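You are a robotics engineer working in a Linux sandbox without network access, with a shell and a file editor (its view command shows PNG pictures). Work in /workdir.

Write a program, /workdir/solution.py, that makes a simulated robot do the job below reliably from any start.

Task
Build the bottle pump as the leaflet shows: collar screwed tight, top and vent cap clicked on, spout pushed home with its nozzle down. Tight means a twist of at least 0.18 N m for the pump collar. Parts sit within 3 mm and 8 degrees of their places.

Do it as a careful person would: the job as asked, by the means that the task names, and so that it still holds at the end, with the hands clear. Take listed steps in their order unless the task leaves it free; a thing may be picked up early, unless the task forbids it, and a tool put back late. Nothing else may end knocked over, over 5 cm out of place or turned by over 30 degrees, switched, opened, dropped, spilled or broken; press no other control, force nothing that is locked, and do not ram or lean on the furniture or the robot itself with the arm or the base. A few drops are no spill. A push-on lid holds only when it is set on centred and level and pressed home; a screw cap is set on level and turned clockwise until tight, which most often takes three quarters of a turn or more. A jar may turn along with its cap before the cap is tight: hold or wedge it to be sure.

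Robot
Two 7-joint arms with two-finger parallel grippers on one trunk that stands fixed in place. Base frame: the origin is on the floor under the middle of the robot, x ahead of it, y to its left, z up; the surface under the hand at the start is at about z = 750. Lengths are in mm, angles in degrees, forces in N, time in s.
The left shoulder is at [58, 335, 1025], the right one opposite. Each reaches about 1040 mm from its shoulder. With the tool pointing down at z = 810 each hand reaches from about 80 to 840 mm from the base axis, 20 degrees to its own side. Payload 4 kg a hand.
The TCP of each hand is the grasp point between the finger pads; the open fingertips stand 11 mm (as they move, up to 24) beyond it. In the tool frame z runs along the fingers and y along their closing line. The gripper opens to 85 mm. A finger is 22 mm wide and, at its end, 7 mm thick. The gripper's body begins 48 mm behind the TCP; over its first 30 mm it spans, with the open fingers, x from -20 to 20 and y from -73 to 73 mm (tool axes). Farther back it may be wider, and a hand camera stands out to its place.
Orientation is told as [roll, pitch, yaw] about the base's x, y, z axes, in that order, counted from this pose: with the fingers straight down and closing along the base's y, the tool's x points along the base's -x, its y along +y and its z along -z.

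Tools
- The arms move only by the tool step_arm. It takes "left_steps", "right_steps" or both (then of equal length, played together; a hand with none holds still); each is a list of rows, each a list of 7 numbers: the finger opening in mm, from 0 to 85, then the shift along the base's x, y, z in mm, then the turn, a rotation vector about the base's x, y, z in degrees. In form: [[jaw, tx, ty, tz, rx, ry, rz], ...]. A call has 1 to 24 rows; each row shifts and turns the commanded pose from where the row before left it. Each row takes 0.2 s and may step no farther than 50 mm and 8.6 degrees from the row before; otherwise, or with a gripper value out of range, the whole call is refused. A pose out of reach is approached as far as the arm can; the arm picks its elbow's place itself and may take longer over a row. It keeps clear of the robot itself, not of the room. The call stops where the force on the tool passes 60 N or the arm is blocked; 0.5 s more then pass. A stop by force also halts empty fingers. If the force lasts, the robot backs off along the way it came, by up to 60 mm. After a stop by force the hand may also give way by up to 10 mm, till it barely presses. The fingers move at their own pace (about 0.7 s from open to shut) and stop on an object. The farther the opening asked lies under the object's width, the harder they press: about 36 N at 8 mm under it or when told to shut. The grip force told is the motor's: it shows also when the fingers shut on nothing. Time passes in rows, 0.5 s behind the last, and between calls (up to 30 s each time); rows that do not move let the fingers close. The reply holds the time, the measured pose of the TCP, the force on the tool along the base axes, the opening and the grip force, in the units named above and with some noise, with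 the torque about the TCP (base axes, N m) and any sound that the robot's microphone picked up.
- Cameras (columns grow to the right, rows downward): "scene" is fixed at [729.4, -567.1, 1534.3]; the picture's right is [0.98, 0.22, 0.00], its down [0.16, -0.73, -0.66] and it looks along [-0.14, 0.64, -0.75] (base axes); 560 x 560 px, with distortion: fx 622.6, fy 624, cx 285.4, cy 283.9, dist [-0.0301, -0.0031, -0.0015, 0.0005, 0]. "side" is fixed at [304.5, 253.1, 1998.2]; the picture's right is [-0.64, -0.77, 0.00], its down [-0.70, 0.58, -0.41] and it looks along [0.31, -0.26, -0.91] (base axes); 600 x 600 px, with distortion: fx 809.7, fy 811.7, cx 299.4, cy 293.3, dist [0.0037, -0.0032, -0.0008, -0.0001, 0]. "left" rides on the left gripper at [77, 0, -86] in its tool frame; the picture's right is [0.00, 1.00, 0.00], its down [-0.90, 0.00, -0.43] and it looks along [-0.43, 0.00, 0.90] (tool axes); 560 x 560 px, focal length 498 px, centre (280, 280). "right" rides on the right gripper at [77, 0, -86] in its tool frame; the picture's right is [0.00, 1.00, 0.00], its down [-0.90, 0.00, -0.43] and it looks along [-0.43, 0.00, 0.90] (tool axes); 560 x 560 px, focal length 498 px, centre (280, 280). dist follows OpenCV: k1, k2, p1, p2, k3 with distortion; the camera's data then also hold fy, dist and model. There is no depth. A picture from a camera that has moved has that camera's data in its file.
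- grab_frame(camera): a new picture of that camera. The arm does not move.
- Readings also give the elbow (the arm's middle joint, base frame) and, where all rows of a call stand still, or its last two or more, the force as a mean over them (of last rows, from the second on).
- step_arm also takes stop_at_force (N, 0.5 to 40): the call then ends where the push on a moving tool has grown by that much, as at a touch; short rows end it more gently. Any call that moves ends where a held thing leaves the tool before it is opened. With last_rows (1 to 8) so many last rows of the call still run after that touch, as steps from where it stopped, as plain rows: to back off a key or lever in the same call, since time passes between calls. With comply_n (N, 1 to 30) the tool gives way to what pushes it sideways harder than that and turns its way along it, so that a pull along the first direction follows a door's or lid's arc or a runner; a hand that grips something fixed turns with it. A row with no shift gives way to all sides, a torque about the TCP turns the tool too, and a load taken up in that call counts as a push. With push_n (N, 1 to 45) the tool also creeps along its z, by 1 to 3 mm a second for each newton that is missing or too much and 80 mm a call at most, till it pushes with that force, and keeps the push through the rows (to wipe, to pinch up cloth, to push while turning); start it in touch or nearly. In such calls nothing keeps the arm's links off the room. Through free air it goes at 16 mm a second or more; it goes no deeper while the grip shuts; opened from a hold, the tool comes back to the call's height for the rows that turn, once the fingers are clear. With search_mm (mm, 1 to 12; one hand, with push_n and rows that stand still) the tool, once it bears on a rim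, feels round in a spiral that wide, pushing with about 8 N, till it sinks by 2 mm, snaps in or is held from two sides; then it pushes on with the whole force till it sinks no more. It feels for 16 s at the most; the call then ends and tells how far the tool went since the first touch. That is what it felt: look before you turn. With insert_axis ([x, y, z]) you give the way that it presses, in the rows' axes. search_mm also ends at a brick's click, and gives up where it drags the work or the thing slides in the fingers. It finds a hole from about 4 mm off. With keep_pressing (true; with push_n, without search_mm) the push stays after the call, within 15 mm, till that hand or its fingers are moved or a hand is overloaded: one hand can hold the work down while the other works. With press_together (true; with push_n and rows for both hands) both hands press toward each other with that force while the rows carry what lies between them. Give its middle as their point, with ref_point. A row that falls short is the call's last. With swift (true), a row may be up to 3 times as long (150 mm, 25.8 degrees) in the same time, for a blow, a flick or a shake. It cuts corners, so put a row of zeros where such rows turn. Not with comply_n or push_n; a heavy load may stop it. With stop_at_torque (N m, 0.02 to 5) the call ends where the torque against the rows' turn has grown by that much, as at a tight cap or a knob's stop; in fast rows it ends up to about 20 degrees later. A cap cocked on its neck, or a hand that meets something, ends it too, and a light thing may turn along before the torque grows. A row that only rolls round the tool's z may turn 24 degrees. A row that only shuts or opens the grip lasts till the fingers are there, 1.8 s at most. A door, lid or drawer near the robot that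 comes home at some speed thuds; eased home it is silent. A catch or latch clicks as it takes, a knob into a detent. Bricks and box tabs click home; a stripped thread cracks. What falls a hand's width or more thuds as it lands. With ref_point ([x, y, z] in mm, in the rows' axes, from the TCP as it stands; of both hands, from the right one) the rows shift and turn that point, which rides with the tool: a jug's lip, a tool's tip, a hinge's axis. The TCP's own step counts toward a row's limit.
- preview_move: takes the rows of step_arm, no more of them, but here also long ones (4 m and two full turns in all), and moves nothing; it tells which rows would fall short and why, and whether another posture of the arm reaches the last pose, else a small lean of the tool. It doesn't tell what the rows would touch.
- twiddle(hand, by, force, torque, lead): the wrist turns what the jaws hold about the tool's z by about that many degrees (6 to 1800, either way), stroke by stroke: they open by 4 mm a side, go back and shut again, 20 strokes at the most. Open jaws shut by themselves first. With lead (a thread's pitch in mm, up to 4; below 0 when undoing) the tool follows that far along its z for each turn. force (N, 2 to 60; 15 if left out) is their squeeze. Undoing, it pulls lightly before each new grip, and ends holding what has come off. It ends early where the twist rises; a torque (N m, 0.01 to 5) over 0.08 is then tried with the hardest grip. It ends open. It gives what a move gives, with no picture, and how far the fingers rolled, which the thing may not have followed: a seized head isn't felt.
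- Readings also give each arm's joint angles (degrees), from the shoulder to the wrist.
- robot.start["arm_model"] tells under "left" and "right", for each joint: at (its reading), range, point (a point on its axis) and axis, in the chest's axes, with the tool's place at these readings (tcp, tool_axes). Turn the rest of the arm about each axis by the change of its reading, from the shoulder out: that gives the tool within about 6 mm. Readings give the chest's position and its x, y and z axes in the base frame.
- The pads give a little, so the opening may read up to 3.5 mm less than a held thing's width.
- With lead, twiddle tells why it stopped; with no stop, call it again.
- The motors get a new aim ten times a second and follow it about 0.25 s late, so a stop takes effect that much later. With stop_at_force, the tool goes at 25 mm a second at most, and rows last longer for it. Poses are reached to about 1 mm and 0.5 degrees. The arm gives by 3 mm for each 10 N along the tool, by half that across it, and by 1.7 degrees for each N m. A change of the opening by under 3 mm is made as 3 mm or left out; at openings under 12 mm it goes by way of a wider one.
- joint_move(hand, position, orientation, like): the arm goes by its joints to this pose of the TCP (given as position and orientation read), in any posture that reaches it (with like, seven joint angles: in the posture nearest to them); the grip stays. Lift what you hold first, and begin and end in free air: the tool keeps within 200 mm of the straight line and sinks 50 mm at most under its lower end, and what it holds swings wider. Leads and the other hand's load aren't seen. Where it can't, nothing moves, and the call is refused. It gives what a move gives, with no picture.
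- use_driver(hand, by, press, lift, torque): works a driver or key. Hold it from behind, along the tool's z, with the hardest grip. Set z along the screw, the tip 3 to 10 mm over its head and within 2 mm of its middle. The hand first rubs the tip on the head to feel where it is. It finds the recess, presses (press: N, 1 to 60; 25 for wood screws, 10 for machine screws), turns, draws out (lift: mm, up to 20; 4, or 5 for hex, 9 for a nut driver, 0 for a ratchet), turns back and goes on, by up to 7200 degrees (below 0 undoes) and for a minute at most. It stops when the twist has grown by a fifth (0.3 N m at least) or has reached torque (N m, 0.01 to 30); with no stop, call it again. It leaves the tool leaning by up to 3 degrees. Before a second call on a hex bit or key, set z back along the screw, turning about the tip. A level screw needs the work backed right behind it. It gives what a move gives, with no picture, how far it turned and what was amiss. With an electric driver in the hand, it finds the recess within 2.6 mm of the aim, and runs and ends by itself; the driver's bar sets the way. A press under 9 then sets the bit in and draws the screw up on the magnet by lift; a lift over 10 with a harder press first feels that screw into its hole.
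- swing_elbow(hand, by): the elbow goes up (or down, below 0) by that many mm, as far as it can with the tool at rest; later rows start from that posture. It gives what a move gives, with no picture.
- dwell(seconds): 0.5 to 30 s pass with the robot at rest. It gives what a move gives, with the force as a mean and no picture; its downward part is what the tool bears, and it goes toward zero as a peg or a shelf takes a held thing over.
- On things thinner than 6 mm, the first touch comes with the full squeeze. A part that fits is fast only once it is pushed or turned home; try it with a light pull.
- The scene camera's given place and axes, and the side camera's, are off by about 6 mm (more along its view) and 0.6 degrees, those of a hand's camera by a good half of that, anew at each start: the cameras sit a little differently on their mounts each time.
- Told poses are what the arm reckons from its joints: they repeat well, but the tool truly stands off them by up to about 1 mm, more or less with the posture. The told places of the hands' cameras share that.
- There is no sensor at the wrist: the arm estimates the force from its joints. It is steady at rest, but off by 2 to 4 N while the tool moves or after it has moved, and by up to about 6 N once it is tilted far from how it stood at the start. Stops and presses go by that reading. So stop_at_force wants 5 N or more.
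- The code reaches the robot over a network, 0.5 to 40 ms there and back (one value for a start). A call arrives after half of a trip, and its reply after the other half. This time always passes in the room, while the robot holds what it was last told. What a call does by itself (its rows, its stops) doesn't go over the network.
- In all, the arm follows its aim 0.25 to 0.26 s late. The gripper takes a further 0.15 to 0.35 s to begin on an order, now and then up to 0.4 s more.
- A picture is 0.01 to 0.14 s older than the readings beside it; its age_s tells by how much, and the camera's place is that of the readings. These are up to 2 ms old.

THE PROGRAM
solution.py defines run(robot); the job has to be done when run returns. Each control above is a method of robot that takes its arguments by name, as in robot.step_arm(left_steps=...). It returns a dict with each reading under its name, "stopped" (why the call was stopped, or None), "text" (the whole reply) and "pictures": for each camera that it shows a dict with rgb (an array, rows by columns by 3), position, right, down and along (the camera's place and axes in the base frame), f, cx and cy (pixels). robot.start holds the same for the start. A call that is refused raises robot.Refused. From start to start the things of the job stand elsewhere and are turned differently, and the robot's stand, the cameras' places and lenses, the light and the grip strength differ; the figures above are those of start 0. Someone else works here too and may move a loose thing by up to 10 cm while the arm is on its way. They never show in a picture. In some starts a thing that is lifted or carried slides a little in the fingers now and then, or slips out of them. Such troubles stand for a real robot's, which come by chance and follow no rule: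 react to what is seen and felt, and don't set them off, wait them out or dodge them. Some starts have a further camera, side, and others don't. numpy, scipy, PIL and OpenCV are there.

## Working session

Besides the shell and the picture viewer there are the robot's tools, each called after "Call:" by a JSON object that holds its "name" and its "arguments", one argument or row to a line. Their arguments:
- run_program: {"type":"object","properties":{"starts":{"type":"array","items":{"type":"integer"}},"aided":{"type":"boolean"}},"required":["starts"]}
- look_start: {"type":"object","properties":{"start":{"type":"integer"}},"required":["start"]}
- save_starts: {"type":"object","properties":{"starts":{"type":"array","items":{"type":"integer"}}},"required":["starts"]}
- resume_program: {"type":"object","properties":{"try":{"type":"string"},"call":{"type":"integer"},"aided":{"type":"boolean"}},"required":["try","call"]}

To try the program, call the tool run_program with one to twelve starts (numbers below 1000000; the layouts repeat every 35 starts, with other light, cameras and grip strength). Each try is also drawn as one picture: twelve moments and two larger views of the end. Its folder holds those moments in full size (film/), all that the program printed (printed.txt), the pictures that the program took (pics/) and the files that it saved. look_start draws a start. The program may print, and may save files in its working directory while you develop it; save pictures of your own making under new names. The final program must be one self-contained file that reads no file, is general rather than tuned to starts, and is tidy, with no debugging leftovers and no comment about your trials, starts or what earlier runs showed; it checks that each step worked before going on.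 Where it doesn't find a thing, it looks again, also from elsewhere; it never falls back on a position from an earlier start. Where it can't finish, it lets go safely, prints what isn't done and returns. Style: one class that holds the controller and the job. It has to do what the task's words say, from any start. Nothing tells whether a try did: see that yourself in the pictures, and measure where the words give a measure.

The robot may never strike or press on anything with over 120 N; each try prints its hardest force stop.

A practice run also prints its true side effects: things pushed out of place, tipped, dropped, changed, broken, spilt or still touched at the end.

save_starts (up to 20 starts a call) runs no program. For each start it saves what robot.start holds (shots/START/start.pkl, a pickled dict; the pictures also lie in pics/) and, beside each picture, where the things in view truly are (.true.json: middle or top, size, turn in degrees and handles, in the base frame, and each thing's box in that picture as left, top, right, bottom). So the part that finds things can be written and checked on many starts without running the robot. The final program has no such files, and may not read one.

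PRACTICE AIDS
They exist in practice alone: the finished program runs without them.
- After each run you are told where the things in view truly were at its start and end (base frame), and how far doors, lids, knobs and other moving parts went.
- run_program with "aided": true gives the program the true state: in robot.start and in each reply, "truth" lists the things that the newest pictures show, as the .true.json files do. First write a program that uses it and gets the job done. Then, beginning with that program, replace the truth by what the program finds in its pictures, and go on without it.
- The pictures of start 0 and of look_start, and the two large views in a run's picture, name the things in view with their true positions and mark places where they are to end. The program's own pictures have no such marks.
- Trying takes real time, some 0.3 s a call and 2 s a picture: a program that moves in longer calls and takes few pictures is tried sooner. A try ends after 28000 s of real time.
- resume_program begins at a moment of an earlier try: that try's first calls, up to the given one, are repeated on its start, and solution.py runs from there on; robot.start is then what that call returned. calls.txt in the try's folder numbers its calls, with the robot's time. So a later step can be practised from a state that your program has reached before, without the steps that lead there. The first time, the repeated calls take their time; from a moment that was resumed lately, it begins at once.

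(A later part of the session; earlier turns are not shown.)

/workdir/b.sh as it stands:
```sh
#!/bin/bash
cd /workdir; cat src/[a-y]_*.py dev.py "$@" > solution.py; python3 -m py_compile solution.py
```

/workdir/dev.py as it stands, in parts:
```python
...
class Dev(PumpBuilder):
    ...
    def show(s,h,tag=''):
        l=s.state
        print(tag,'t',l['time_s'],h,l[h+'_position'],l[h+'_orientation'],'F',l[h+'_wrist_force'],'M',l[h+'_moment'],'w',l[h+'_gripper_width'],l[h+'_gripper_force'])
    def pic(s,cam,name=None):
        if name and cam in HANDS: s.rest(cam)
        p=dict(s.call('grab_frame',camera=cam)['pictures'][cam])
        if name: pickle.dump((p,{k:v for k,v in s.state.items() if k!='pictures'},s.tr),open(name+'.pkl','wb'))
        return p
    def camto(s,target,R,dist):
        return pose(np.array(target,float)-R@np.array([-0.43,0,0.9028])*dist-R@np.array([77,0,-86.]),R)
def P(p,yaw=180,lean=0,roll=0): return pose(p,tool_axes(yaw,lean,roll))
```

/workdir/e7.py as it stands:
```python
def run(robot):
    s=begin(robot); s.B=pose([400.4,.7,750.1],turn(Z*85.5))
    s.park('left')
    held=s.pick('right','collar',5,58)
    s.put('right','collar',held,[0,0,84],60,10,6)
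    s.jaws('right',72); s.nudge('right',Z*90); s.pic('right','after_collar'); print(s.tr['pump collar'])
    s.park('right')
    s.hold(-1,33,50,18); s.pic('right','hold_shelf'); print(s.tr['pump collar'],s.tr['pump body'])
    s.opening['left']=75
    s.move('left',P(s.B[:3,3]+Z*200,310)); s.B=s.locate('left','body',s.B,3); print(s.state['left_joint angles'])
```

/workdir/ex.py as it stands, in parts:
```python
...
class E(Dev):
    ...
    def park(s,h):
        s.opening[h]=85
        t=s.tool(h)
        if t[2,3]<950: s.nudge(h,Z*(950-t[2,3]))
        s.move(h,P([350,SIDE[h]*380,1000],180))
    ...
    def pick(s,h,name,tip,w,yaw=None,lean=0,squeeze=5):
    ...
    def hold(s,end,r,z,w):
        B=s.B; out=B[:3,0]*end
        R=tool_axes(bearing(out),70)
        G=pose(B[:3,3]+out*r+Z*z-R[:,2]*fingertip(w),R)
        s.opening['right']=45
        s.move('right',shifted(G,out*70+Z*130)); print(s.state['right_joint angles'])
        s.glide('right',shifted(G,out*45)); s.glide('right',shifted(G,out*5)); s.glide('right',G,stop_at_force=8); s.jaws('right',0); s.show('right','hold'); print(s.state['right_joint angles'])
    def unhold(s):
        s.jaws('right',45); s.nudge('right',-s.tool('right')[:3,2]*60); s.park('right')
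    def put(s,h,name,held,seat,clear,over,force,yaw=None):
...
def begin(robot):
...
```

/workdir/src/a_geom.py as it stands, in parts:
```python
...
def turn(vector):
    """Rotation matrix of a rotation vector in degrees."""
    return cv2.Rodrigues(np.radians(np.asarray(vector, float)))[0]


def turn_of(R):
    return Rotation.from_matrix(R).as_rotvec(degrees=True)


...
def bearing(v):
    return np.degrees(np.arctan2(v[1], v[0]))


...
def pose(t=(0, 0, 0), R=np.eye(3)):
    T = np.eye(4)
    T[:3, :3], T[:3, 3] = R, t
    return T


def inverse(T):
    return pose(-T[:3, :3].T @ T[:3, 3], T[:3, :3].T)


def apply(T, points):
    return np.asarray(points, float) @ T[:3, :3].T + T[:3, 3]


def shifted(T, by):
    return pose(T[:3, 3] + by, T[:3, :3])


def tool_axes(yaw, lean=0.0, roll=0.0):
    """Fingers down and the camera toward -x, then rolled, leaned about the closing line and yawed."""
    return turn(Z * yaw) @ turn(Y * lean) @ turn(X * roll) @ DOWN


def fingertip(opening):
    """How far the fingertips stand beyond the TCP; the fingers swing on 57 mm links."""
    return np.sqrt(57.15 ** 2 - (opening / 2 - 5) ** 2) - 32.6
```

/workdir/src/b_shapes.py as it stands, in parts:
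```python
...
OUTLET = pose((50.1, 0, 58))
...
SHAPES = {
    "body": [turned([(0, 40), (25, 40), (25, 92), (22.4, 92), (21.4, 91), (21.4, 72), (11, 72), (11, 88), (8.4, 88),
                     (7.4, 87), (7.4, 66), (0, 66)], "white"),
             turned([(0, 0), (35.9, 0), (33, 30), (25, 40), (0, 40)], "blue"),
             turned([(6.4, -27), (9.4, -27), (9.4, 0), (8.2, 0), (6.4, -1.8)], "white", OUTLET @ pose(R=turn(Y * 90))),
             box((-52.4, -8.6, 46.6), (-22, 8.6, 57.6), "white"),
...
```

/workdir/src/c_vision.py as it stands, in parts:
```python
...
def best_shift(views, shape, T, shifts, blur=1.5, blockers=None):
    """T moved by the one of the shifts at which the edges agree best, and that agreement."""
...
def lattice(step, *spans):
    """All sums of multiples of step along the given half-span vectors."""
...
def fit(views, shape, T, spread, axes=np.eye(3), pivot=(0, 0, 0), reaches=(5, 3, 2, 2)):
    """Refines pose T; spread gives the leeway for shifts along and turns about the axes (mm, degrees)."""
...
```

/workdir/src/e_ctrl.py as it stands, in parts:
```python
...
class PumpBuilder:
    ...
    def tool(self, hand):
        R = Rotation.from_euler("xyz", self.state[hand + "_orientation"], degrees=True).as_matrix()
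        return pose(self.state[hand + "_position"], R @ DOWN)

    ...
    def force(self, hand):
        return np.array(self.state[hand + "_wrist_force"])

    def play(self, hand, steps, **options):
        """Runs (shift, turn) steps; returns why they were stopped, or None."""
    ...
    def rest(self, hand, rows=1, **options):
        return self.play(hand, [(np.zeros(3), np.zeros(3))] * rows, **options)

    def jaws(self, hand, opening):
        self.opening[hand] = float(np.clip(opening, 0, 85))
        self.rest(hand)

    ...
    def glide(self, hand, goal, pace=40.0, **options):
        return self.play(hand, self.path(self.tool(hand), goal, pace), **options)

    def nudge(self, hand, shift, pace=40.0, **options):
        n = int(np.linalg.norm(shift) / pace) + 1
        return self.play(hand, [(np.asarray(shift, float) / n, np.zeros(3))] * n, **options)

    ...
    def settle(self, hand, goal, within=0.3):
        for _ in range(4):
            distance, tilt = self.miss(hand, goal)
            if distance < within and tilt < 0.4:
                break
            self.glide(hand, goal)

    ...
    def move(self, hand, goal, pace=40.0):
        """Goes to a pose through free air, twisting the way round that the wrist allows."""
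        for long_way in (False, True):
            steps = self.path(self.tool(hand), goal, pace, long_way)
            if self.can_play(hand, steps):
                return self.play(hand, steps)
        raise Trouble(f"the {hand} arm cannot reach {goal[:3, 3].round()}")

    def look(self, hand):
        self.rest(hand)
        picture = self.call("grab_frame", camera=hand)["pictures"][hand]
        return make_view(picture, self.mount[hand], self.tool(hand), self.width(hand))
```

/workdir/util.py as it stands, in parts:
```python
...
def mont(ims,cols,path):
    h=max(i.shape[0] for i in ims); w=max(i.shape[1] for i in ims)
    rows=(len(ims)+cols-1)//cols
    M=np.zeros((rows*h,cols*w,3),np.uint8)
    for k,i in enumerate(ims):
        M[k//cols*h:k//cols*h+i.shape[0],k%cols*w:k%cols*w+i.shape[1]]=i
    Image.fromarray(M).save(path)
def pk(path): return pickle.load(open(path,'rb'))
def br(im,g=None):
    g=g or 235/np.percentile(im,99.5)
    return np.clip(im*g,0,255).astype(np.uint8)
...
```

```bash
cd /workdir; head -24 runs/014_start1/printed.txt | cut -c1-170; tail -1 runs/014_start1/calls.txt
```

```text
grip t 407.4 left [402.1, -0.3, 859.8] [0.0, -0.5, -70.1] F [-2.2, -1.5, 0.0] M [0.44, -0.01, -0.24] w 57.6 33.4
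   STOP stopped in row 3 (left hand): the torque grew by the amount asked; the commanded pose is n
0 0 [401.9, -0.2, 859.7] [0.0, -0.3, -77.4] [-0.5, -1.6, -0.8] [0.27, 0.07, -0.05] [0.18, -0.09, -0.25] [-0.4, 69.8, -95.9]
{'name': 'pump collar', 'centre': [402.0, 0.0, 844.0], 'size': [58.0, 58.0, 18.0], 'yaw': -127.0, 'tilt': 0, 'foot_top_z': [835.0, 853.0]} 84.0
end t 410.3 left [401.8, -0.3, 859.7] [0.0, -0.3, -77.3] F [0.3, -1.2, -1.0] M [0.29, 0.05, -0.03] w 57.6 33.5
end t 410.3 right [396.3, -54.4, 809.1] [-0.4, 69.8, -95.9] F [-1.6, 2.8, -1.6] M [0.19, -0.11, -0.22] w 18.0 42.5
more t 411.6 left [401.9, -0.3, 859.7] [0.0, -0.3, -78.3] F [0.3, -1.4, -0.8] M [0.24, 0.09, -0.02] w 57.6 33.3
     t 411.6 right [396.3, -54.4, 809.1] [-0.4, 69.8, -95.9] F [-1.8, 3.0, -1.5] M [0.17, -0.11, -0.23] w 18.0 43.0
more t 412.9 left [401.9, -0.3, 859.7] [0.0, -0.3, -79.3] F [0.0, -1.2, 0.0] M [0.16, 0.04, 0.01] w 57.6 33.6
     t 412.9 right [396.4, -54.4, 809.1] [-0.4, 69.7, -95.9] F [-1.7, 2.9, -1.4] M [0.17, -0.11, -0.22] w 18.0 43.0
more t 414.3 left [401.9, -0.3, 859.7] [0.0, -0.3, -80.2] F [0.0, -0.7, -0.4] M [0.14, -0.01, 0.07] w 57.6 33.7
     t 414.3 right [396.4, -54.5, 809.1] [-0.4, 69.7, -96.0] F [-1.7, 3.0, -1.4] M [0.16, -0.11, -0.22] w 18.0 43.1
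more t 415.6 left [401.9, -0.3, 859.7] [0.0, -0.3, -81.2] F [-0.2, -0.8, -0.4] M [0.22, 0.04, -0.01] w 57.6 33.1
     t 415.6 right [396.4, -54.5, 809.1] [-0.4, 69.7, -95.9] F [-1.6, 2.9, -1.5] M [0.16, -0.11, -0.22] w 18.0 43.2
more t 416.9 left [401.9, -0.3, 859.7] [0.0, -0.3, -82.0] F [-0.4, -1.1, -0.1] M [0.28, 0.08, -0.04] w 57.6 33.9
     t 416.9 right [396.4, -54.5, 809.1] [-0.4, 69.7, -95.9] F [-1.8, 3.0, -1.4] M [0.18, -0.09, -0.25] w 18.0 43.1
more t 418.2 left [401.9, -0.3, 859.7] [0.0, -0.3, -83.0] F [-0.6, -1.4, -0.6] M [0.4, 0.09, 0.04] w 57.6 33.8
     t 418.2 right [396.4, -54.5, 809.1] [-0.4, 69.7, -95.9] F [-1.6, 2.8, -1.5] M [0.18, -0.1, -0.22] w 18.0 42.4
more t 419.5 left [401.9, -0.3, 859.6] [0.0, -0.3, -83.9] F [-0.2, -1.7, -0.9] M [0.34, 0.15, 0.05] w 57.6 33.8
     t 419.5 right [396.4, -54.5, 809.1] [-0.4, 69.7, -95.9] F [-1.5, 2.6, -1.5] M [0.16, -0.12, -0.22] w 18.0 42.7
more t 420.9 left [401.9, -0.3, 859.6] [0.0, -0.3, -85.2] F [-0.4, -1.9, 0.1] M [0.38, 0.17, -0.04] w 57.6 33.5
     t 420.9 right [396.4, -54.5, 809.1] [-0.4, 69.7, -96.0] F [-1.7, 2.6, -1.3] M [0.16, -0.11, -0.22] w 18.0 43.1
{'name': 'pump collar', 'centre': [402.0, 0.0, 844.0], 'size': [58.0, 58.0, 18.0], 'yaw': -134.0, 'tilt': 0, 'foot_top_z': [835.0, 853.0]} 84.0
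409 421.6 s grab_frame
```

```bash
cd /workdir; cat > e8.py <<'E'
def run(robot):
    s=begin(robot); s.opening['right']=0; s.B=pose([401.8,.5,750.1],turn(Z*85.3))
    B=s.B[:3,3]; z=90
    s.jaws('left',68); tot=0
    for stroke in range(8):
        G=P(B+Z*(z+fingertip(58)),290)
        s.glide('left',G); s.settle('left',G)
        s.jaws('left',50); s.rest('left',3)
        for k in range(8):
            st=s.play('left',[(-Z*3/72,-Z*5)]*3+[(Z*0,Z*0)]*2,stop_at_torque=.7); tot+=15
            l=s.state; print(tot,l['left_position'][2],l['left_orientation'][2],l['left_wrist_force'][2],l['left_moment'][2],'|',l['right_wrist_force'],l['right_moment'][2],l['right_orientation'])
            if st: break
        z-=1
        s.pic('right','screw%d'%stroke); print(s.tr['pump collar']['foot_top_z'],s.tr['pump collar']['yaw'],s.tr['pump body']['yaw'])
        if st: break
        s.jaws('left',68)
    s.rest('left',3); s.show('left','end');s.show('right','end')
E
./b.sh ex.py e8.py
```

```text
(no output)
```

Call:
{"name": "resume_program", "arguments": {
  "try": "runs/014_start1",
  "call": 409,
  "aided": true
}}

```text
start 1: the program ran to its end; ended at 513 s after 68 calls; force stops 0; side effects: pump body is still touched; pump collar is still touched; picture: runs/015_start1/film.png
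truly, at the start (base frame, mm): pump body middle [512.0, 103.0, 801.0], turned 173.0 degrees; pump valve middle [531.0, 298.0, 771.0], turned 5.0 degrees; pump spring middle [675.0, 125.0, 775.0], turned 82.0 degrees; spring cap middle [573.0, 222.0, 763.0], turned -107.0 degrees; pump bellows middle [680.0, 61.0, 784.0], turned -152.0 degrees; pump spout middle [658.0, 220.0, 781.0], turned -90.0 degrees; vent cap middle [584.0, 293.0, 764.0], turned -133.0 degrees; pump collar middle [636.0, -99.0, 764.0], turned 97.0 degrees; pump top middle [560.0, -53.0, 767.0], turned 99.0 degrees; pump kit tray middle [588.0, 60.0, 773.0], turned -90.0 degrees; pump leaflet middle [830.0, 182.0, 883.0], turned -90.0 degrees
truly, at the end (base frame, mm): pump body middle [403.0, -2.0, 796.0], turned 84.0 degrees; pump bellows middle [403.0, 0.0, 863.0], turned -110.0 degrees; pump spout middle [658.0, 220.0, 781.0], turned -90.0 degrees; vent cap middle [398.0, -44.0, 817.0], turned 121.0 degrees; pump collar middle [403.0, 0.0, 840.0], turned 110.0 degrees; pump top middle [560.0, -53.0, 767.0], turned 99.0 degrees; pump kit tray middle [588.0, 60.0, 773.0], turned -90.0 degrees
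.4, -1.5] -0.2 [-0.4, 69.7, -96.0]
75 858.8 -145.1 0.4 -0.04 | [-1.6, 2.2, -1.6] -0.19 [-0.4, 69.8, -95.9]
90 859.0 -159.9 0.1 0.07 | [-1.5, 2.9, -1.0] -0.14 [-0.3, 69.8, -95.8]
105 858.7 -175.1 -1.2 -0.02 | [-1.6, 2.6, -1.7] -0.19 [-0.2, 69.8, -95.8]
120 858.8 170.2 0.5 0.0 | [-2.0, 2.6, -0.8] -0.21 [-0.2, 69.9, -95.7]
[834.0, 852.0] 106.0 84.0
135 858.9 -84.4 -1.1 0.16 | [-1.2, 2.2, -1.5] -0.15 [-0.4, 69.7, -96.0]
150 858.8 -99.8 -0.7 0.07 | [-1.1, 2.2, -1.8] -0.18 [-0.5, 69.7, -96.0]
165 858.7 -114.6 -1.6 0.02 | [-1.1, 1.9, -1.6] -0.17 [-0.4, 69.8, -96.0]
180 858.5 -129.7 -1.2 -0.04 | [-1.3, 2.2, -1.6] -0.19 [-0.5, 69.7, -96.0]
195 858.4 -144.8 -1.3 0.01 | [-1.3, 2.2, -1.7] -0.16 [-0.5, 69.7, -96.0]
210 858.3 -159.5 -1.0 -0.05 | [-1.2, 2.2, -1.7] -0.15 [-0.5, 69.8, -96.0]
225 858.3 -174.7 -0.4 -0.07 | [-1.7, 2.4, -1.5] -0.24 [-0.4, 69.8, -96.0]
240 858.4 170.6 -0.7 -0.01 | [-1.2, 2.3, -0.6] -0.21 [-0.3, 69.9, -95.8]
[833.0, 851.0] -14.0 84.0
255 857.4 -85.1 0.3 0.04 | [-0.7, 2.8, -1.7] -0.25 [-0.5, 69.7, -96.0]
270 857.3 -100.0 -1.5 0.01 | [-0.5, 3.0, -1.5] -0.13 [-0.5, 69.7, -96.0]
285 857.1 -114.8 0.4 0.07 | [-0.8, 2.9, -1.6] -0.15 [-0.5, 69.7, -96.0]
300 857.0 -130.0 -0.8 -0.11 | [-0.5, 3.7, -1.6] -0.09 [-0.5, 69.7, -96.0]
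315 856.9 -145.0 -1.0 0.01 | [-0.8, 3.0, -1.3] -0.07 [-0.5, 69.8, -96.0]
330 856.8 -160.0 -0.5 -0.06 | [-0.7, 2.3, -1.5] -0.09 [-0.5, 69.7, -96.0]
345 856.8 -175.1 -1.3 0.11 | [-0.4, 2.1, -1.0] -0.06 [-0.5, 69.8, -96.0]
360 856.9 170.1 -1.1 -0.03 | [-0.4, 1.6, -0.3] -0.12 [-0.5, 69.9, -96.1]
[832.0, 850.0] -135.0 84.0
375 856.7 -85.2 0.1 -0.02 | [-0.8, 1.0, -1.5] -0.07 [-0.5, 69.8, -96.0]
390 856.6 -100.1 0.7 0.0 | [-1.3, 1.0, -1.5] -0.04 [-0.5, 69.8, -96.0]
405 856.4 -115.0 -0.2 -0.06 | [-1.5, 1.2, -1.3] 0.0 [-0.5, 69.8, -96.0]
420 856.3 -129.9 -0.8 -0.1 | [-1.3, 1.4, -1.2] -0.02 [-0.5, 69.8, -96.0]
435 856.2 -145.1 -0.2 0.1 | [-1.1, 1.3, -1.6] -0.08 [-0.5, 69.8, -96.0]
450 856.0 -159.9 1.1 0.02 | [-1.3, 0.4, -1.5] -0.24 [-0.5, 69.8, -96.0]
465 855.8 -175.1 1.3 -0.06 | [-1.7, 0.4, -0.9] -0.31 [-0.5, 69.8, -96.0]
   STOP stopped in row 4 (left hand): the torque grew by the amount asked; the commanded pose is n
480 855.9 171.7 -0.4 0.07 | [-0.4, -0.1, -1.0] -0.14 [-0.5, 69.9, -96.4]
[831.0, 849.0] 110.0 84.0
end t 512.7 left [402.2, -0.2, 856.1] [-0.2, 0.0, 172.0] F [-2.0, -0.7, -0.5] M [0.62, -0.32, -0.24] w 57.6 33.4
end t 512.7 right [396.8, -54.9, 809.1] [-0.2, 69.8, -96.3] F [-0.6, 1.3, -1.6] M [-0.24, 0.05, -0.07] w 18.0 42.7
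```

```bash
cd /workdir; tail -1 runs/015_start1/calls.txt; cat > e8.py <<'E'
def run(robot):
    s=begin(robot); s.opening['right']=0; s.opening['left']=50
    for k in range(14):
        st=s.play('left',[(Z*0,-Z*1.5)]*1+[(Z*0,Z*0)]*3)
        l=s.state; s.pic('scene'); print(k,l['left_position'],l['left_orientation'][2],l['left_wrist_force'],l['left_moment'][2],'|',l['right_wrist_force'],l['right_moment'][2],l['right_orientation'][2],s.tr['pump collar']['yaw'],s.tr['pump body']['yaw'])
    s.jaws('left',70); s.show('left'); s.show('right'); s.pic('right','tight'); print(s.tr['pump collar'],s.tr['pump body'])
E
./b.sh ex.py e8.py
```

```text
477 512.7 s step_arm
```

Call:
{"name": "resume_program", "arguments": {
  "try": "runs/015_start1",
  "call": 477,
  "aided": true
}}

```text
start 1: the program ran to its end; ended at 534 s after 31 calls; force stops 0; side effects: pump body is still touched; picture: runs/016_start1/film.png
truly, at the start (base frame, mm): pump body middle [512.0, 103.0, 801.0], turned 173.0 degrees; pump valve middle [531.0, 298.0, 771.0], turned 5.0 degrees; pump spring middle [675.0, 125.0, 775.0], turned 82.0 degrees; spring cap middle [573.0, 222.0, 763.0], turned -107.0 degrees; pump bellows middle [680.0, 61.0, 784.0], turned -152.0 degrees; pump spout middle [658.0, 220.0, 781.0], turned -90.0 degrees; vent cap middle [584.0, 293.0, 764.0], turned -133.0 degrees; pump collar middle [636.0, -99.0, 764.0], turned 97.0 degrees; pump top middle [560.0, -53.0, 767.0], turned 99.0 degrees; pump kit tray middle [588.0, 60.0, 773.0], turned -90.0 degrees; pump leaflet middle [830.0, 182.0, 883.0], turned -90.0 degrees
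truly, at the end (base frame, mm): pump body middle [404.0, -2.0, 796.0], turned 83.0 degrees; pump bellows middle [403.0, 0.0, 863.0], turned -112.0 degrees; pump spout middle [658.0, 220.0, 781.0], turned -90.0 degrees; vent cap middle [398.0, -44.0, 817.0], turned 119.0 degrees; pump collar middle [404.0, 0.0, 840.0], turned 103.0 degrees; pump top middle [560.0, -53.0, 767.0], turned 99.0 degrees; pump kit tray middle [588.0, 60.0, 773.0], turned -90.0 degrees
0 [402.7, -0.4, 855.9] 170.6 [0.3, -3.6, -0.6] -0.13 | [-1.1, 4.0, -1.4] -0.02 -96.5 109.0 83.0
1 [402.6, -0.1, 856.0] 169.4 [-0.6, -2.9, 1.3] -0.1 | [-1.9, 2.8, -0.7] -0.11 -96.6 109.0 83.0
2 [402.5, -0.1, 856.0] 167.8 [0.9, -1.7, -1.3] 0.34 | [-2.5, 2.4, -2.1] -0.51 -96.8 109.0 83.0
3 [402.6, -0.2, 856.0] 166.7 [1.5, -4.0, -0.5] -0.14 | [-2.5, 4.3, -1.1] -0.19 -96.6 109.0 83.0
4 [402.8, -0.3, 856.0] 165.2 [2.4, -3.4, -0.1] 0.05 | [-2.9, 3.7, -0.7] -0.18 -96.8 108.0 83.0
5 [403.0, -0.4, 856.0] 163.7 [2.8, -4.2, -0.1] 0.32 | [-3.9, 3.0, -1.3] -0.6 -97.1 107.0 83.0
6 [403.0, -0.4, 856.0] 162.4 [3.8, -4.6, -1.1] 0.24 | [-3.5, 3.9, -1.5] -0.36 -97.1 106.0 83.0
7 [403.1, -0.4, 856.0] 161.2 [2.5, -4.4, -0.6] 0.26 | [-3.2, 3.5, -2.1] -0.31 -97.2 105.0 83.0
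8 [403.9, -0.6, 856.2] 159.7 [3.4, -4.8, -1.2] 0.72 | [-3.7, 4.8, -1.6] -0.63 -97.4 104.0 82.0
9 [403.8, -0.8, 856.3] 158.5 [3.8, -3.7, -1.7] 0.81 | [-5.0, 4.5, -0.6] -0.67 -97.4 103.0 82.0
10 [404.0, -0.8, 856.3] 157.2 [3.9, -4.9, -1.5] 0.62 | [-3.9, 4.3, -0.5] -0.44 -97.4 103.0 81.0
11 [404.2, -0.9, 856.4] 155.3 [3.0, -3.5, -1.5] 0.7 | [-3.0, 4.8, -2.4] -0.69 -97.4 102.0 81.0
12 [403.9, -0.7, 856.3] 153.9 [3.1, -3.1, -1.1] 0.66 | [-2.8, 4.6, -2.4] -0.77 -97.5 102.0 81.0
13 [403.6, -0.6, 856.3] 152.3 [2.5, -2.2, -0.8] 0.51 | [-2.2, 3.3, -2.3] -0.59 -97.3 102.0 81.0
 t 532.8 left [402.6, -0.2, 856.4] [-0.2, 0.3, 151.2] F [0.6, -0.7, -1.4] M [0.33, 0.14, -0.07] w 70.0 0.1
 t 532.8 right [397.3, -54.8, 809.3] [-0.4, 70.0, -96.7] F [0.4, 2.0, -1.3] M [0.3, -0.05, -0.08] w 18.0 42.6
{'name': 'pump collar', 'centre': [404.0, 0.0, 840.0], 'size': [58.0, 58.0, 18.0], 'yaw': 103.0, 'tilt': 0, 'foot_top_z': [831.0, 849.0]} {'name': 'pump body', 'centre': [404.0, -2.0, 796.0], 'size': [103.0, 72.0, 92.0], 'yaw': 83.0, 'tilt': 0, 'foot_top_z': [750.0, 843.0]}
```

```bash
cd /workdir; tail -1 runs/016_start1/calls.txt; cat > e9.py <<'E'
def run(robot):
    s=begin(robot); s.opening['right']=0; s.opening['left']=70
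    s.B=pose([403.5,0,750.1],turn(Z*83.5))
    s.nudge('left',Z*90); s.park('left'); s.unhold()
    held=s.pick('right','top',4,52,squeeze=8)
    h='right'
    held=s.put(h,'top',held,[0,0,137],8,12,6)
    for k in range(6):
        s.nudge(h,-Z*1.0); s.rest(h,3); s.show(h,'push'); print(apply(inverse(s.B),(s.tool(h)@held)[:3,3]).round(2))
    s.jaws(h,70); s.nudge(h,Z*50); s.pic(h,'after_top'); print(s.tr['pump top'],s.tr['pump bellows'])
    s.park(h)
    s.hold(-1,33,50,18); s.pic('right','hold_shelf')
E
./b.sh ex.py e9.py
```

```text
508 533.5 s grab_frame
```

Call:
{"name": "resume_program", "arguments": {
  "try": "runs/016_start1",
  "call": 508,
  "aided": true
}}

```text
start 1: the program ran to its end; ended at 597 s after 59 calls; force stops 0; side effects: pump body is still touched; picture: runs/017_start1/film.png
truly, at the start (base frame, mm): pump body middle [512.0, 103.0, 801.0], turned 173.0 degrees; pump valve middle [531.0, 298.0, 771.0], turned 5.0 degrees; pump spring middle [675.0, 125.0, 775.0], turned 82.0 degrees; spring cap middle [573.0, 222.0, 763.0], turned -107.0 degrees; pump bellows middle [680.0, 61.0, 784.0], turned -152.0 degrees; pump spout middle [658.0, 220.0, 781.0], turned -90.0 degrees; vent cap middle [584.0, 293.0, 764.0], turned -133.0 degrees; pump collar middle [636.0, -99.0, 764.0], turned 97.0 degrees; pump top middle [560.0, -53.0, 767.0], turned 99.0 degrees; pump kit tray middle [588.0, 60.0, 773.0], turned -90.0 degrees; pump leaflet middle [830.0, 182.0, 883.0], turned -90.0 degrees
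truly, at the end (base frame, mm): pump body middle [404.0, -2.0, 796.0], turned 82.0 degrees; pump bellows middle [404.0, 0.0, 863.0], turned -112.0 degrees; pump spout middle [658.0, 220.0, 781.0], turned -90.0 degrees; vent cap middle [398.0, -44.0, 817.0], turned 119.0 degrees; pump collar middle [404.0, 0.0, 840.0], turned 102.0 degrees; pump top middle [404.0, 0.0, 897.0], turned 114.0 degrees; pump kit tray middle [588.0, 60.0, 773.0], turned -90.0 degrees
  locate top [560.47 -52.51 755.23] 99.0 0.67
top t 556.8 right [560.8, -52.5, 779.6] [0.0, -0.2, -150.6] F [-1.3, 0.0, 1.0] M [0.01, -0.27, 0.08] w 52.0 29.4
  inhand top [-0.21 -0.16 24.37] [-1.2  -0.4  25.61] [-0.004  0.005 -1.   ] 0.66
  locate body [403.81   0.34 750.13] 82.5 0.25
hover t 564.8 right [405.0, 1.3, 923.1] [0.2, -0.1, -135.4] F [-2.0, 1.9, 0.6] M [-0.24, -0.29, 0.11] w 52.0 29.3
   err [0.09 0.24 0.36]
   STOP stopped in row 8 (right hand): the force on the tool changed by as much as was asked; the 
down t 567.6 right [405.0, 1.5, 914.9] [0.1, -0.2, -135.3] F [-2.0, 1.2, 0.7] M [-0.24, -0.15, 0.2] w 52.0 29.4
   part at [  0.51   0.04 139.16]
push t 569.4 right [404.8, 1.5, 914.5] [0.1, -0.2, -135.3] F [-2.4, 0.8, 2.5] M [-0.26, -0.13, 0.2] w 52.0 29.3
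[  0.48   0.24 138.76]
push t 572.8 right [405.0, 1.1, 912.8] [0.1, -0.2, -135.3] F [-1.3, 0.9, 1.1] M [-0.09, -0.13, 0.05] w 52.0 28.6
[  0.11  -0.01 137.06]
push t 574.6 right [404.7, 1.2, 911.9] [0.1, -0.2, -135.3] F [-1.3, 1.2, 0.9] M [-0.14, -0.13, 0.0] w 52.0 29.5
[  0.17   0.3  136.16]
push t 576.5 right [405.6, 0.9, 910.5] [0.1, -0.2, -135.3] F [-1.6, 1.2, 0.9] M [-0.23, -0.17, -0.02] w 52.0 29.7
[ -0.01  -0.63 134.76]
push t 578.3 right [405.5, 1.2, 910.1] [0.1, -0.2, -135.3] F [-1.5, 1.1, 1.4] M [-0.32, -0.23, 0.06] w 52.0 29.6
[  0.27  -0.49 134.36]
push t 580.1 right [405.5, 1.3, 910.0] [0.1, -0.1, -135.3] F [-1.3, 1.2, 4.1] M [-0.29, -0.24, 0.05] w 52.0 29.3
[  0.41  -0.51 134.26]
{'name': 'pump top', 'centre': [405.0, 0.0, 897.0], 'size': [52.0, 52.0, 24.0], 'yaw': 115.0, 'tilt': 0, 'foot_top_z': [885.0, 909.0]} {'name': 'pump bellows', 'centre': [405.0, 0.0, 863.0], 'size': [49.0, 49.0, 58.0], 'yaw': -112.0, 'tilt': 0, 'foot_top_z': [834.0, 892.0]}
[-54.6, 55.5, -56.1, 133.4, -63.1, 29.9, 155.2]
hold t 596.3 right [396.5, -55.7, 807.9] [0.0, 70.0, -97.6] F [-1.7, 1.3, -1.9] M [0.19, -0.2, -0.14] w 18.0 42.6
[-48.1, 95.6, -65.0, 129.9, -36.8, -5.9, 146.6]
```

```bash
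cd /workdir; grep -n -i "extra\|heard" runs/01[0-7]_start1/printed.txt; sed -n '525,560p' runs/017_start1/calls.txt | tr '\n' ';'; python3 - <<'E'
from vv import *
ims=[br(pk(f'runs/017_start1/{n}.pkl')[0]['rgb']) for n in ('hover_top','after_top','hold_shelf')]
mont(ims,3,'v/a.png')
E
```

```text
runs/010_start1/printed.txt:18:   EXTRA {'heard': 'snap'}
525 554.6 s step_arm;526 555.5 s step_arm;527 556.8 s step_arm;528 558.3 s step_arm;529 558.3 s preview_move;530 559.8 s step_arm;531 560.5 s step_arm;532 560.5 s grab_frame;533 561.5 s step_arm;534 562.3 s step_arm;535 562.3 s grab_frame;536 563.2 s step_arm;537 563.9 s step_arm;538 564.8 s step_arm;539 565.5 s step_arm;540 565.5 s grab_frame;541 567.6 s step_arm;542 568.3 s step_arm;543 569.4 s step_arm;544 570.9 s step_arm;545 572.8 s step_arm;546 573.5 s step_arm;547 574.6 s step_arm;548 575.3 s step_arm;549 576.5 s step_arm;550 577.2 s step_arm;551 578.3 s step_arm;552 579.0 s step_arm;553 580.1 s step_arm;554 581.2 s step_arm;555 582.2 s step_arm;556 582.9 s step_arm;557 582.9 s grab_frame;558 582.9 s preview_move;559 586.2 s step_arm;560 586.2 s preview_move;
```

View /workdir/v/a.png

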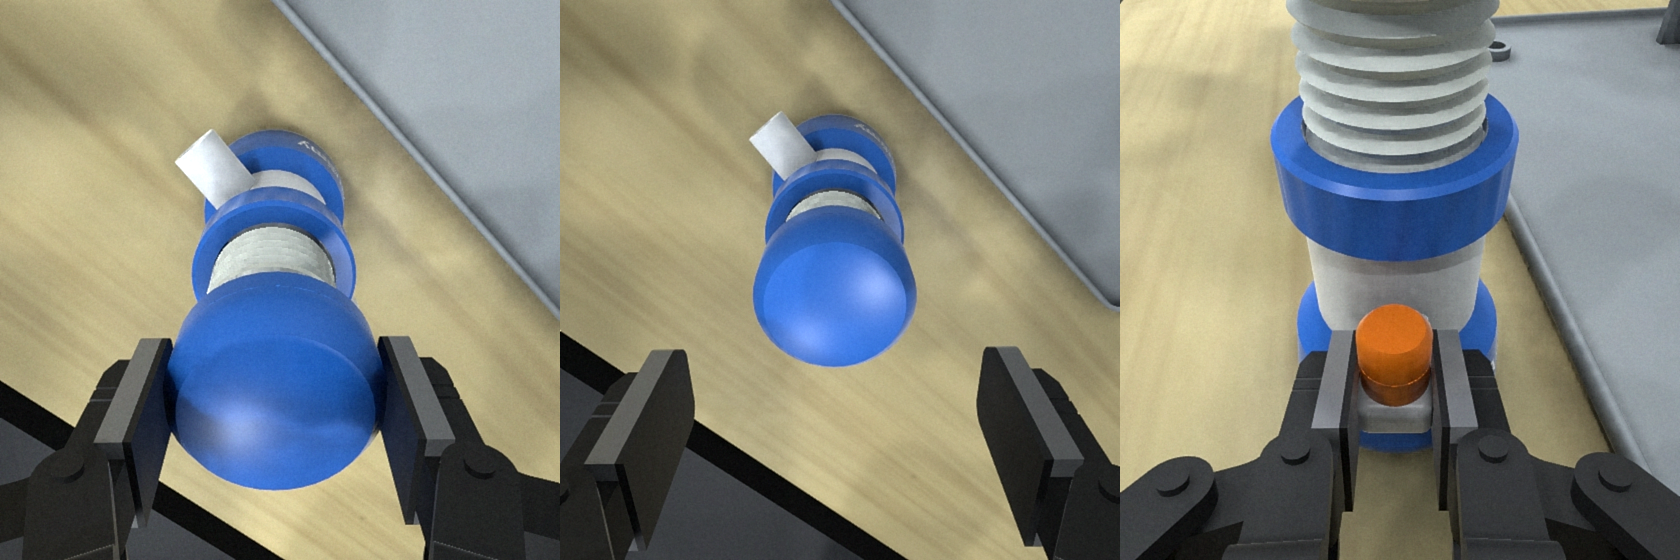

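```bash
cd /workdir; cat > e9.py <<'E'
def run(robot):
    s=begin(robot); s.opening['right']=44; h='right'
    for k in range(16):
        s.play(h,[(-Z*1.0,Z*0)]+[(Z*0,Z*0)]*3); l=s.state; print(l['time_s'],l[h+'_position'],l[h+'_wrist_force'])
        if l[h+'_wrist_force'][2]>28: break
    s.nudge(h,Z*20,2); s.rest(h,3); s.show(h,'lift'); s.pic('scene'); print(s.tr['pump top'],s.tr['pump body'])
E
./b.sh ex.py e9.py
```

```text
(no output)
```

Call:
{"name": "resume_program", "arguments": {
  "try": "runs/017_start1",
  "call": 541,
  "aided": true
}}

```text
start 1: the program ran to its end; ended at 593 s after 19 calls; force stops 0; side effects: pump button is still touched; picture: runs/018_start1/film.png
truly, at the start (base frame, mm): pump body middle [512.0, 103.0, 801.0], turned 173.0 degrees; pump valve middle [531.0, 298.0, 771.0], turned 5.0 degrees; pump spring middle [675.0, 125.0, 775.0], turned 82.0 degrees; spring cap middle [573.0, 222.0, 763.0], turned -107.0 degrees; pump bellows middle [680.0, 61.0, 784.0], turned -152.0 degrees; pump spout middle [658.0, 220.0, 781.0], turned -90.0 degrees; vent cap middle [584.0, 293.0, 764.0], turned -133.0 degrees; pump collar middle [636.0, -99.0, 764.0], turned 97.0 degrees; pump top middle [560.0, -53.0, 767.0], turned 99.0 degrees; pump kit tray middle [588.0, 60.0, 773.0], turned -90.0 degrees; pump leaflet middle [830.0, 182.0, 883.0], turned -90.0 degrees
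truly, at the end (base frame, mm): pump body middle [404.0, -2.0, 805.0], turned 83.0 degrees; pump bellows middle [404.0, 0.0, 872.0], turned -111.0 degrees; pump spout middle [658.0, 220.0, 781.0], turned -90.0 degrees; vent cap middle [399.0, -45.0, 826.0], turned 120.0 degrees; pump collar middle [404.0, -1.0, 849.0], turned 103.0 degrees; pump top middle [404.0, 0.0, 905.0], turned 115.0 degrees; pump kit tray middle [588.0, 60.0, 773.0], turned -90.0 degrees
568.9 [404.7, 1.4, 914.6] [-2.2, 0.9, 2.4]
570.2 [405.0, 1.4, 912.8] [-2.3, 1.4, -0.5]
571.5 [405.0, 1.2, 911.9] [-2.2, 1.4, 0.1]
572.9 [405.0, 1.3, 910.9] [-1.9, 1.1, -0.1]
574.2 [404.8, 1.2, 910.0] [-2.0, 1.4, 0.5]
575.5 [404.8, 1.2, 909.9] [-1.9, 1.4, 2.6]
576.8 [404.8, 1.3, 909.8] [-2.1, 1.0, 4.7]
578.1 [404.8, 1.4, 909.8] [-2.3, 0.6, 6.2]
579.5 [404.8, 1.6, 909.7] [-2.7, 0.2, 8.4]
580.8 [404.8, 1.4, 909.7] [-2.3, 1.2, 9.9]
582.1 [405.0, 1.7, 909.5] [-3.2, -0.3, 11.9]
   EXTRA {'heard': 'snap'}
583.4 [404.8, 1.7, 908.6] [-3.2, -0.3, 11.1]
584.7 [404.8, 1.6, 908.6] [-3.1, 0.2, 13.9]
586.1 [405.0, 1.9, 908.6] [-3.7, -1.1, 16.3]
587.4 [405.0, 1.9, 908.5] [-3.3, -0.3, 17.5]
588.7 [405.2, 2.0, 908.4] [-3.5, -0.4, 19.2]
lift t 592.5 right [405.2, 0.7, 918.0] [0.1, -0.2, -135.3] F [-0.9, 1.9, -2.2] M [-0.25, -0.28, -0.02] w 51.6 29.3
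{'name': 'pump top', 'centre': [404.0, 0.0, 905.0], 'size': [52.0, 52.0, 24.0], 'yaw': 115.0, 'tilt': 0, 'foot_top_z': [893.0, 918.0]} {'name': 'pump body', 'centre': [404.0, -3.0, 805.0], 'size': [103.0, 72.0, 92.0], 'yaw': 83.0, 'tilt': 0, 'foot_top_z': [759.0, 852.0]}
```

```bash
cd /workdir; tail -1 runs/017_start1/calls.txt; cat > e10.py <<'E'
def run(robot):
    s=begin(robot); s.opening['right']=0; h='left'; S=SHAPES['spout']
    s.B=pose([403.8,0,750.1],turn(Z*82.3))
    s.pic('scene'); t=s.tr['pump spout']; print(t)
    c=np.array(t['centre']); s.opening[h]=60
    vs=[]
    for yaw,lean in ((180,25),(90,10)):
        s.move(h,s.camto(c,tool_axes(yaw,lean),210)); vs.append(s.look(h)); s.pic(h,'spout%d'%yaw)
    best=[]
    for d in (0,180):
        R=turn(Z*(t['yaw']+d)); T=pose(c-R@[55,0,-12.5],R)
        T,_=best_shift(vs,S,T,lattice(1,X*4,Y*4,Z*2)); T,q=fit(vs,S,T,[3]*6,pivot=(55,0,0)); print(d,q,T[:3,3],turn_of(T[:3,:3])); best.append((q,T))
    T=max(best,key=lambda b:b[0])[1]
    R=tool_axes(bearing(T[:3,0])+180,0)
    G=pose(apply(T,[58,0,0])-R[:,2]*(fingertip(12)-8),R)
    s.opening[h]=30; s.move(h,shifted(G,Z*50)); s.pic(h,'over_spout'); s.glide(h,G,stop_at_force=8); s.jaws(h,3); s.show(h,'grip')
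    held=inverse(s.tool(h))@T; s.nudge(h,Z*80)
    v=s.look(h); s.pic(h,'held_spout'); T,q=fit([v],S,v.tool@held,[2,.5,1,4,3,1],v.tool[:3,:3],(58,0,0)); H=inverse(v.tool)@T; print(held.round(3),H.round(3),q)
    goal=lambda d,roll: s.B@OUTLET@pose([d,0,0],turn(X*roll))@inverse(H)
    s.move(h,shifted(goal(30,0),Z*60)); s.glide(h,goal(12,0)); s.pic(h,'near_spout'); s.pic('right','near_spout_r')
    print(s.state['left_joint angles'])
    pickle.dump(H,open('H.pkl','wb'))
E
./b.sh ex.py e10.py
```

```text
567 597.1 s grab_frame
```

Call:
{"name": "resume_program", "arguments": {
  "try": "runs/017_start1",
  "call": 567,
  "aided": true
}}

```text
start 1: the program ran to its end; ended at 624 s after 31 calls; force stops 0; side effects: pump body is still touched; pump spout is still touched; picture: runs/019_start1/film.png
truly, at the start (base frame, mm): pump body middle [512.0, 103.0, 801.0], turned 173.0 degrees; pump valve middle [531.0, 298.0, 771.0], turned 5.0 degrees; pump spring middle [675.0, 125.0, 775.0], turned 82.0 degrees; spring cap middle [573.0, 222.0, 763.0], turned -107.0 degrees; pump bellows middle [680.0, 61.0, 784.0], turned -152.0 degrees; pump spout middle [658.0, 220.0, 781.0], turned -90.0 degrees; vent cap middle [584.0, 293.0, 764.0], turned -133.0 degrees; pump collar middle [636.0, -99.0, 764.0], turned 97.0 degrees; pump top middle [560.0, -53.0, 767.0], turned 99.0 degrees; pump kit tray middle [588.0, 60.0, 773.0], turned -90.0 degrees; pump leaflet middle [830.0, 182.0, 883.0], turned -90.0 degrees
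truly, at the end (base frame, mm): pump body middle [404.0, -2.0, 796.0], turned 82.0 degrees; pump bellows middle [404.0, 0.0, 863.0], turned -112.0 degrees; pump spout middle [419.0, 115.0, 794.0], turned 82.0 degrees; vent cap middle [398.0, -44.0, 817.0], turned 119.0 degrees; pump collar middle [404.0, 0.0, 840.0], turned 103.0 degrees; pump top middle [404.0, 0.0, 897.0], turned 114.0 degrees; pump kit tray middle [588.0, 60.0, 773.0], turned -90.0 degrees; pump leaflet middle [830.0, 182.0, 883.0], turned -90.0 degrees
{'name': 'pump spout', 'centre': [658.0, 220.0, 781.0], 'size': [110.0, 18.0, 43.0], 'yaw': -90.0, 'tilt': 0, 'foot_top_z': [759.0, 802.0]}
0 0.7758369399998741 [658.06576463 274.2535438  795.81054745] [  1.35642737   1.04059672 -89.75946642]
180 0.6252708488143769 [658.49645128 165.11421012 794.69547573] [ 1.44365244 -1.94530563 90.18170464]
grip t 614.3 left [658.5, 216.2, 810.3] [-0.3, -0.4, 90.2] F [-1.2, -2.0, -0.7] M [0.15, -0.19, -0.01] w 12.0 32.1
[[  1.     -0.001   0.02  -57.952]
 [ -0.001  -1.     -0.002   0.31 ]
 [  0.02    0.002  -1.     14.893]
 [  0.      0.      0.      1.   ]] [[  0.999  -0.005  -0.041 -58.36 ]
 [ -0.006  -1.     -0.028  -0.245]
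 [ -0.041   0.028  -0.999  18.475]
 [  0.      0.      0.      1.   ]] 0.6389238672390359
[40.0, 33.0, 17.0, 109.7, -18.2, 40.7, -93.5]
```

```bash
cd /workdir; tail -1 runs/019_start1/calls.txt; python3 - <<'E'
from vv import *
ims=[br(pk(f'runs/019_start1/{n}.pkl')[0]['rgb']) for n in ('spout180','spout90','over_spout','held_spout','near_spout','near_spout_r')]
mont(ims,3,'v/a.png')
E
```

```text
598 624.3 s grab_frame
```

View /workdir/v/a.png

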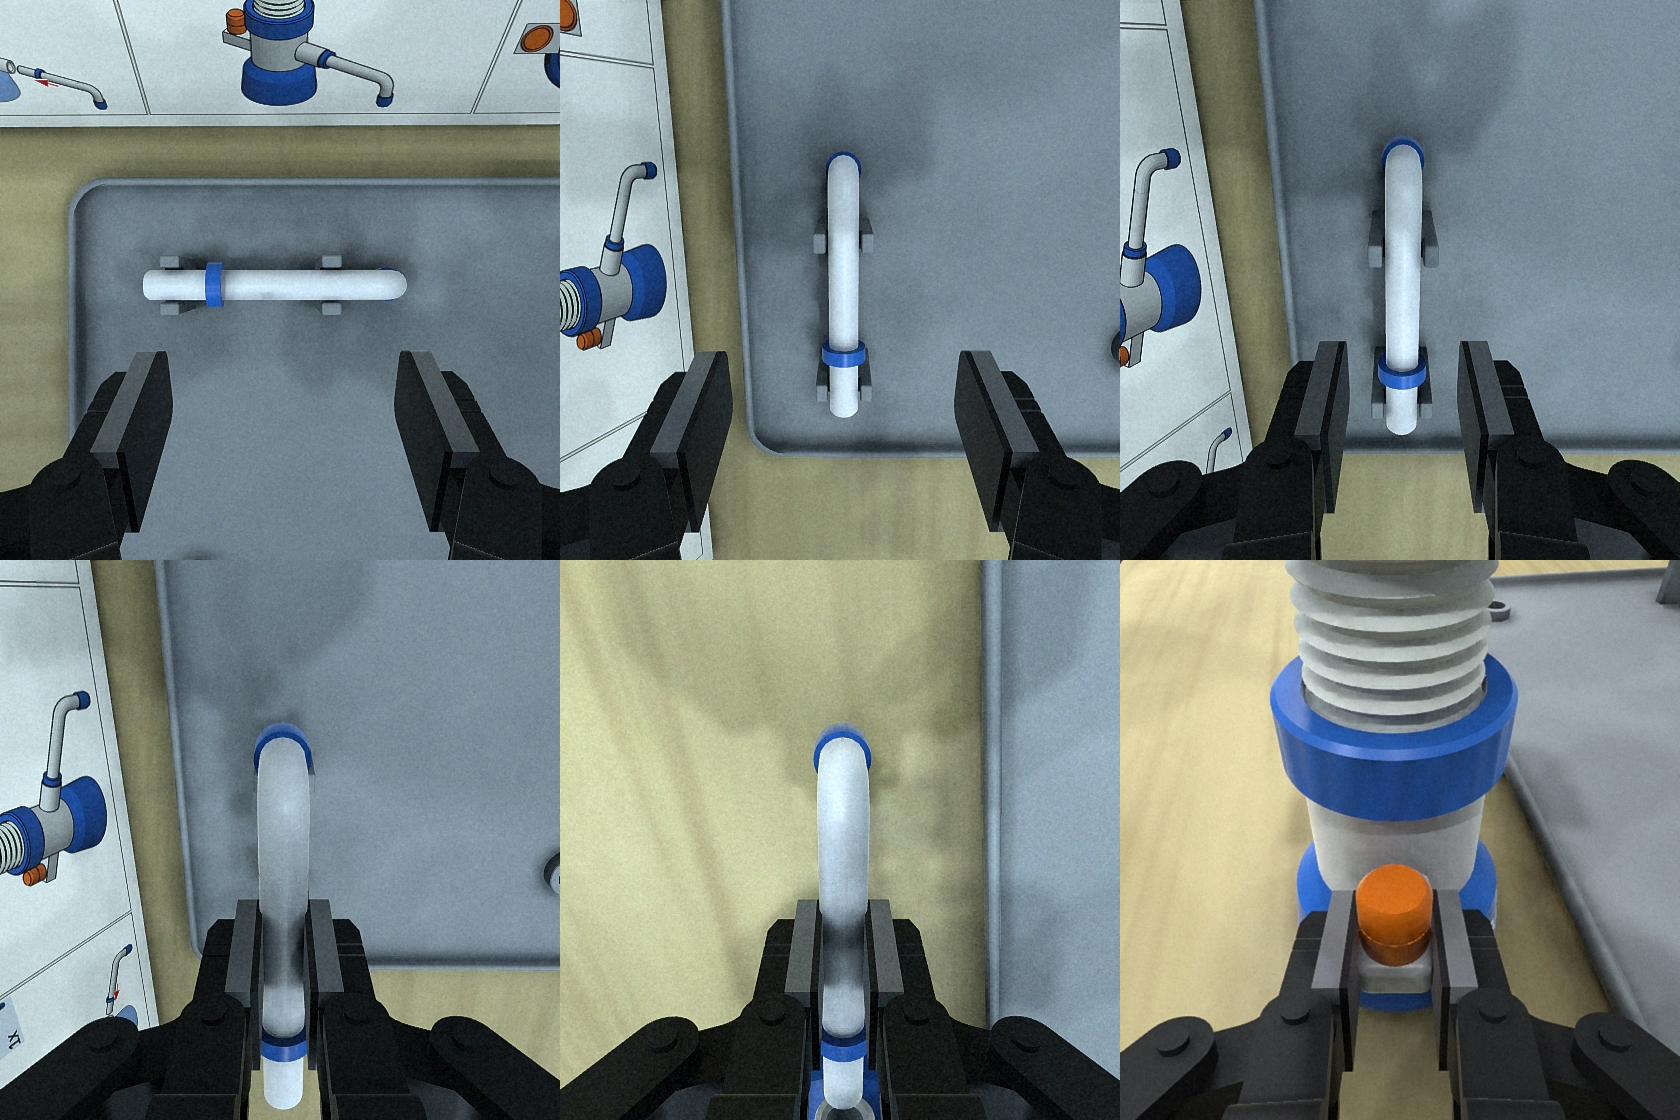

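```bash
cd /workdir; cp runs/019_start1/H.pkl .; cat > e11.py <<'E'
def run(robot):
    s=begin(robot); s.opening['right']=0; s.opening['left']=3; h='left'; S=SHAPES['spout']
    s.B=pose([403.8,0,750.1],turn(Z*82.3)); ax=s.B[:3,0]
    H=pose([-58.3,-.2,16.2],turn(Y*0.5)@np.diag([1.,-1,-1]))
    goal=lambda d,roll: s.B@OUTLET@pose([d,0,0],turn(X*roll))@inverse(H)
    def rep(tag):
        l=s.state; t=inverse(s.B@OUTLET)@s.tool(h)@H
        print(tag,l['time_s'],t[:3,3].round(2),turn_of(t[:3,:3]).round(1),(s.force(h)@s.B[:3,:3]).round(1),(s.force('right')@s.B[:3,:3]).round(1),l['left_gripper_width'])
    s.move(h,goal(6,45)); s.settle(h,goal(3,45)); rep('near'); s.pic(h,'near'); print(s.state['left_joint angles'])
    for k in range(11):
        st=s.play(h,[(-ax,Z*0)]*2+[(Z*0,Z*0)]*2); rep('in')
        if abs(s.force(h)@ax)>9: break
    s.pic('scene'); print(s.tr['pump spout'])
    s.jaws(h,30); s.pic(h,'free'); s.pic('scene'); print(s.tr['pump spout'])
    s.glide(h,goal(-19,0)); s.pic(h,'free2'); s.jaws(h,3); rep('regrip')
    for k in range(3): s.glide(h,goal(-19,-15*(k+1))); rep('roll')
    s.pic('scene'); print(s.tr['pump spout']); s.pic(h,'rolled')
    for k in range(20):
        st=s.play(h,[(-ax,Z*0)]+[(Z*0,Z*0)]*3); rep('home')
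        if abs(s.force(h)@ax)>28 or 'heard' in s.state: break
    s.pic('scene'); print(s.tr['pump spout'])
E
./b.sh ex.py e11.py
```

```text
(no output)
```

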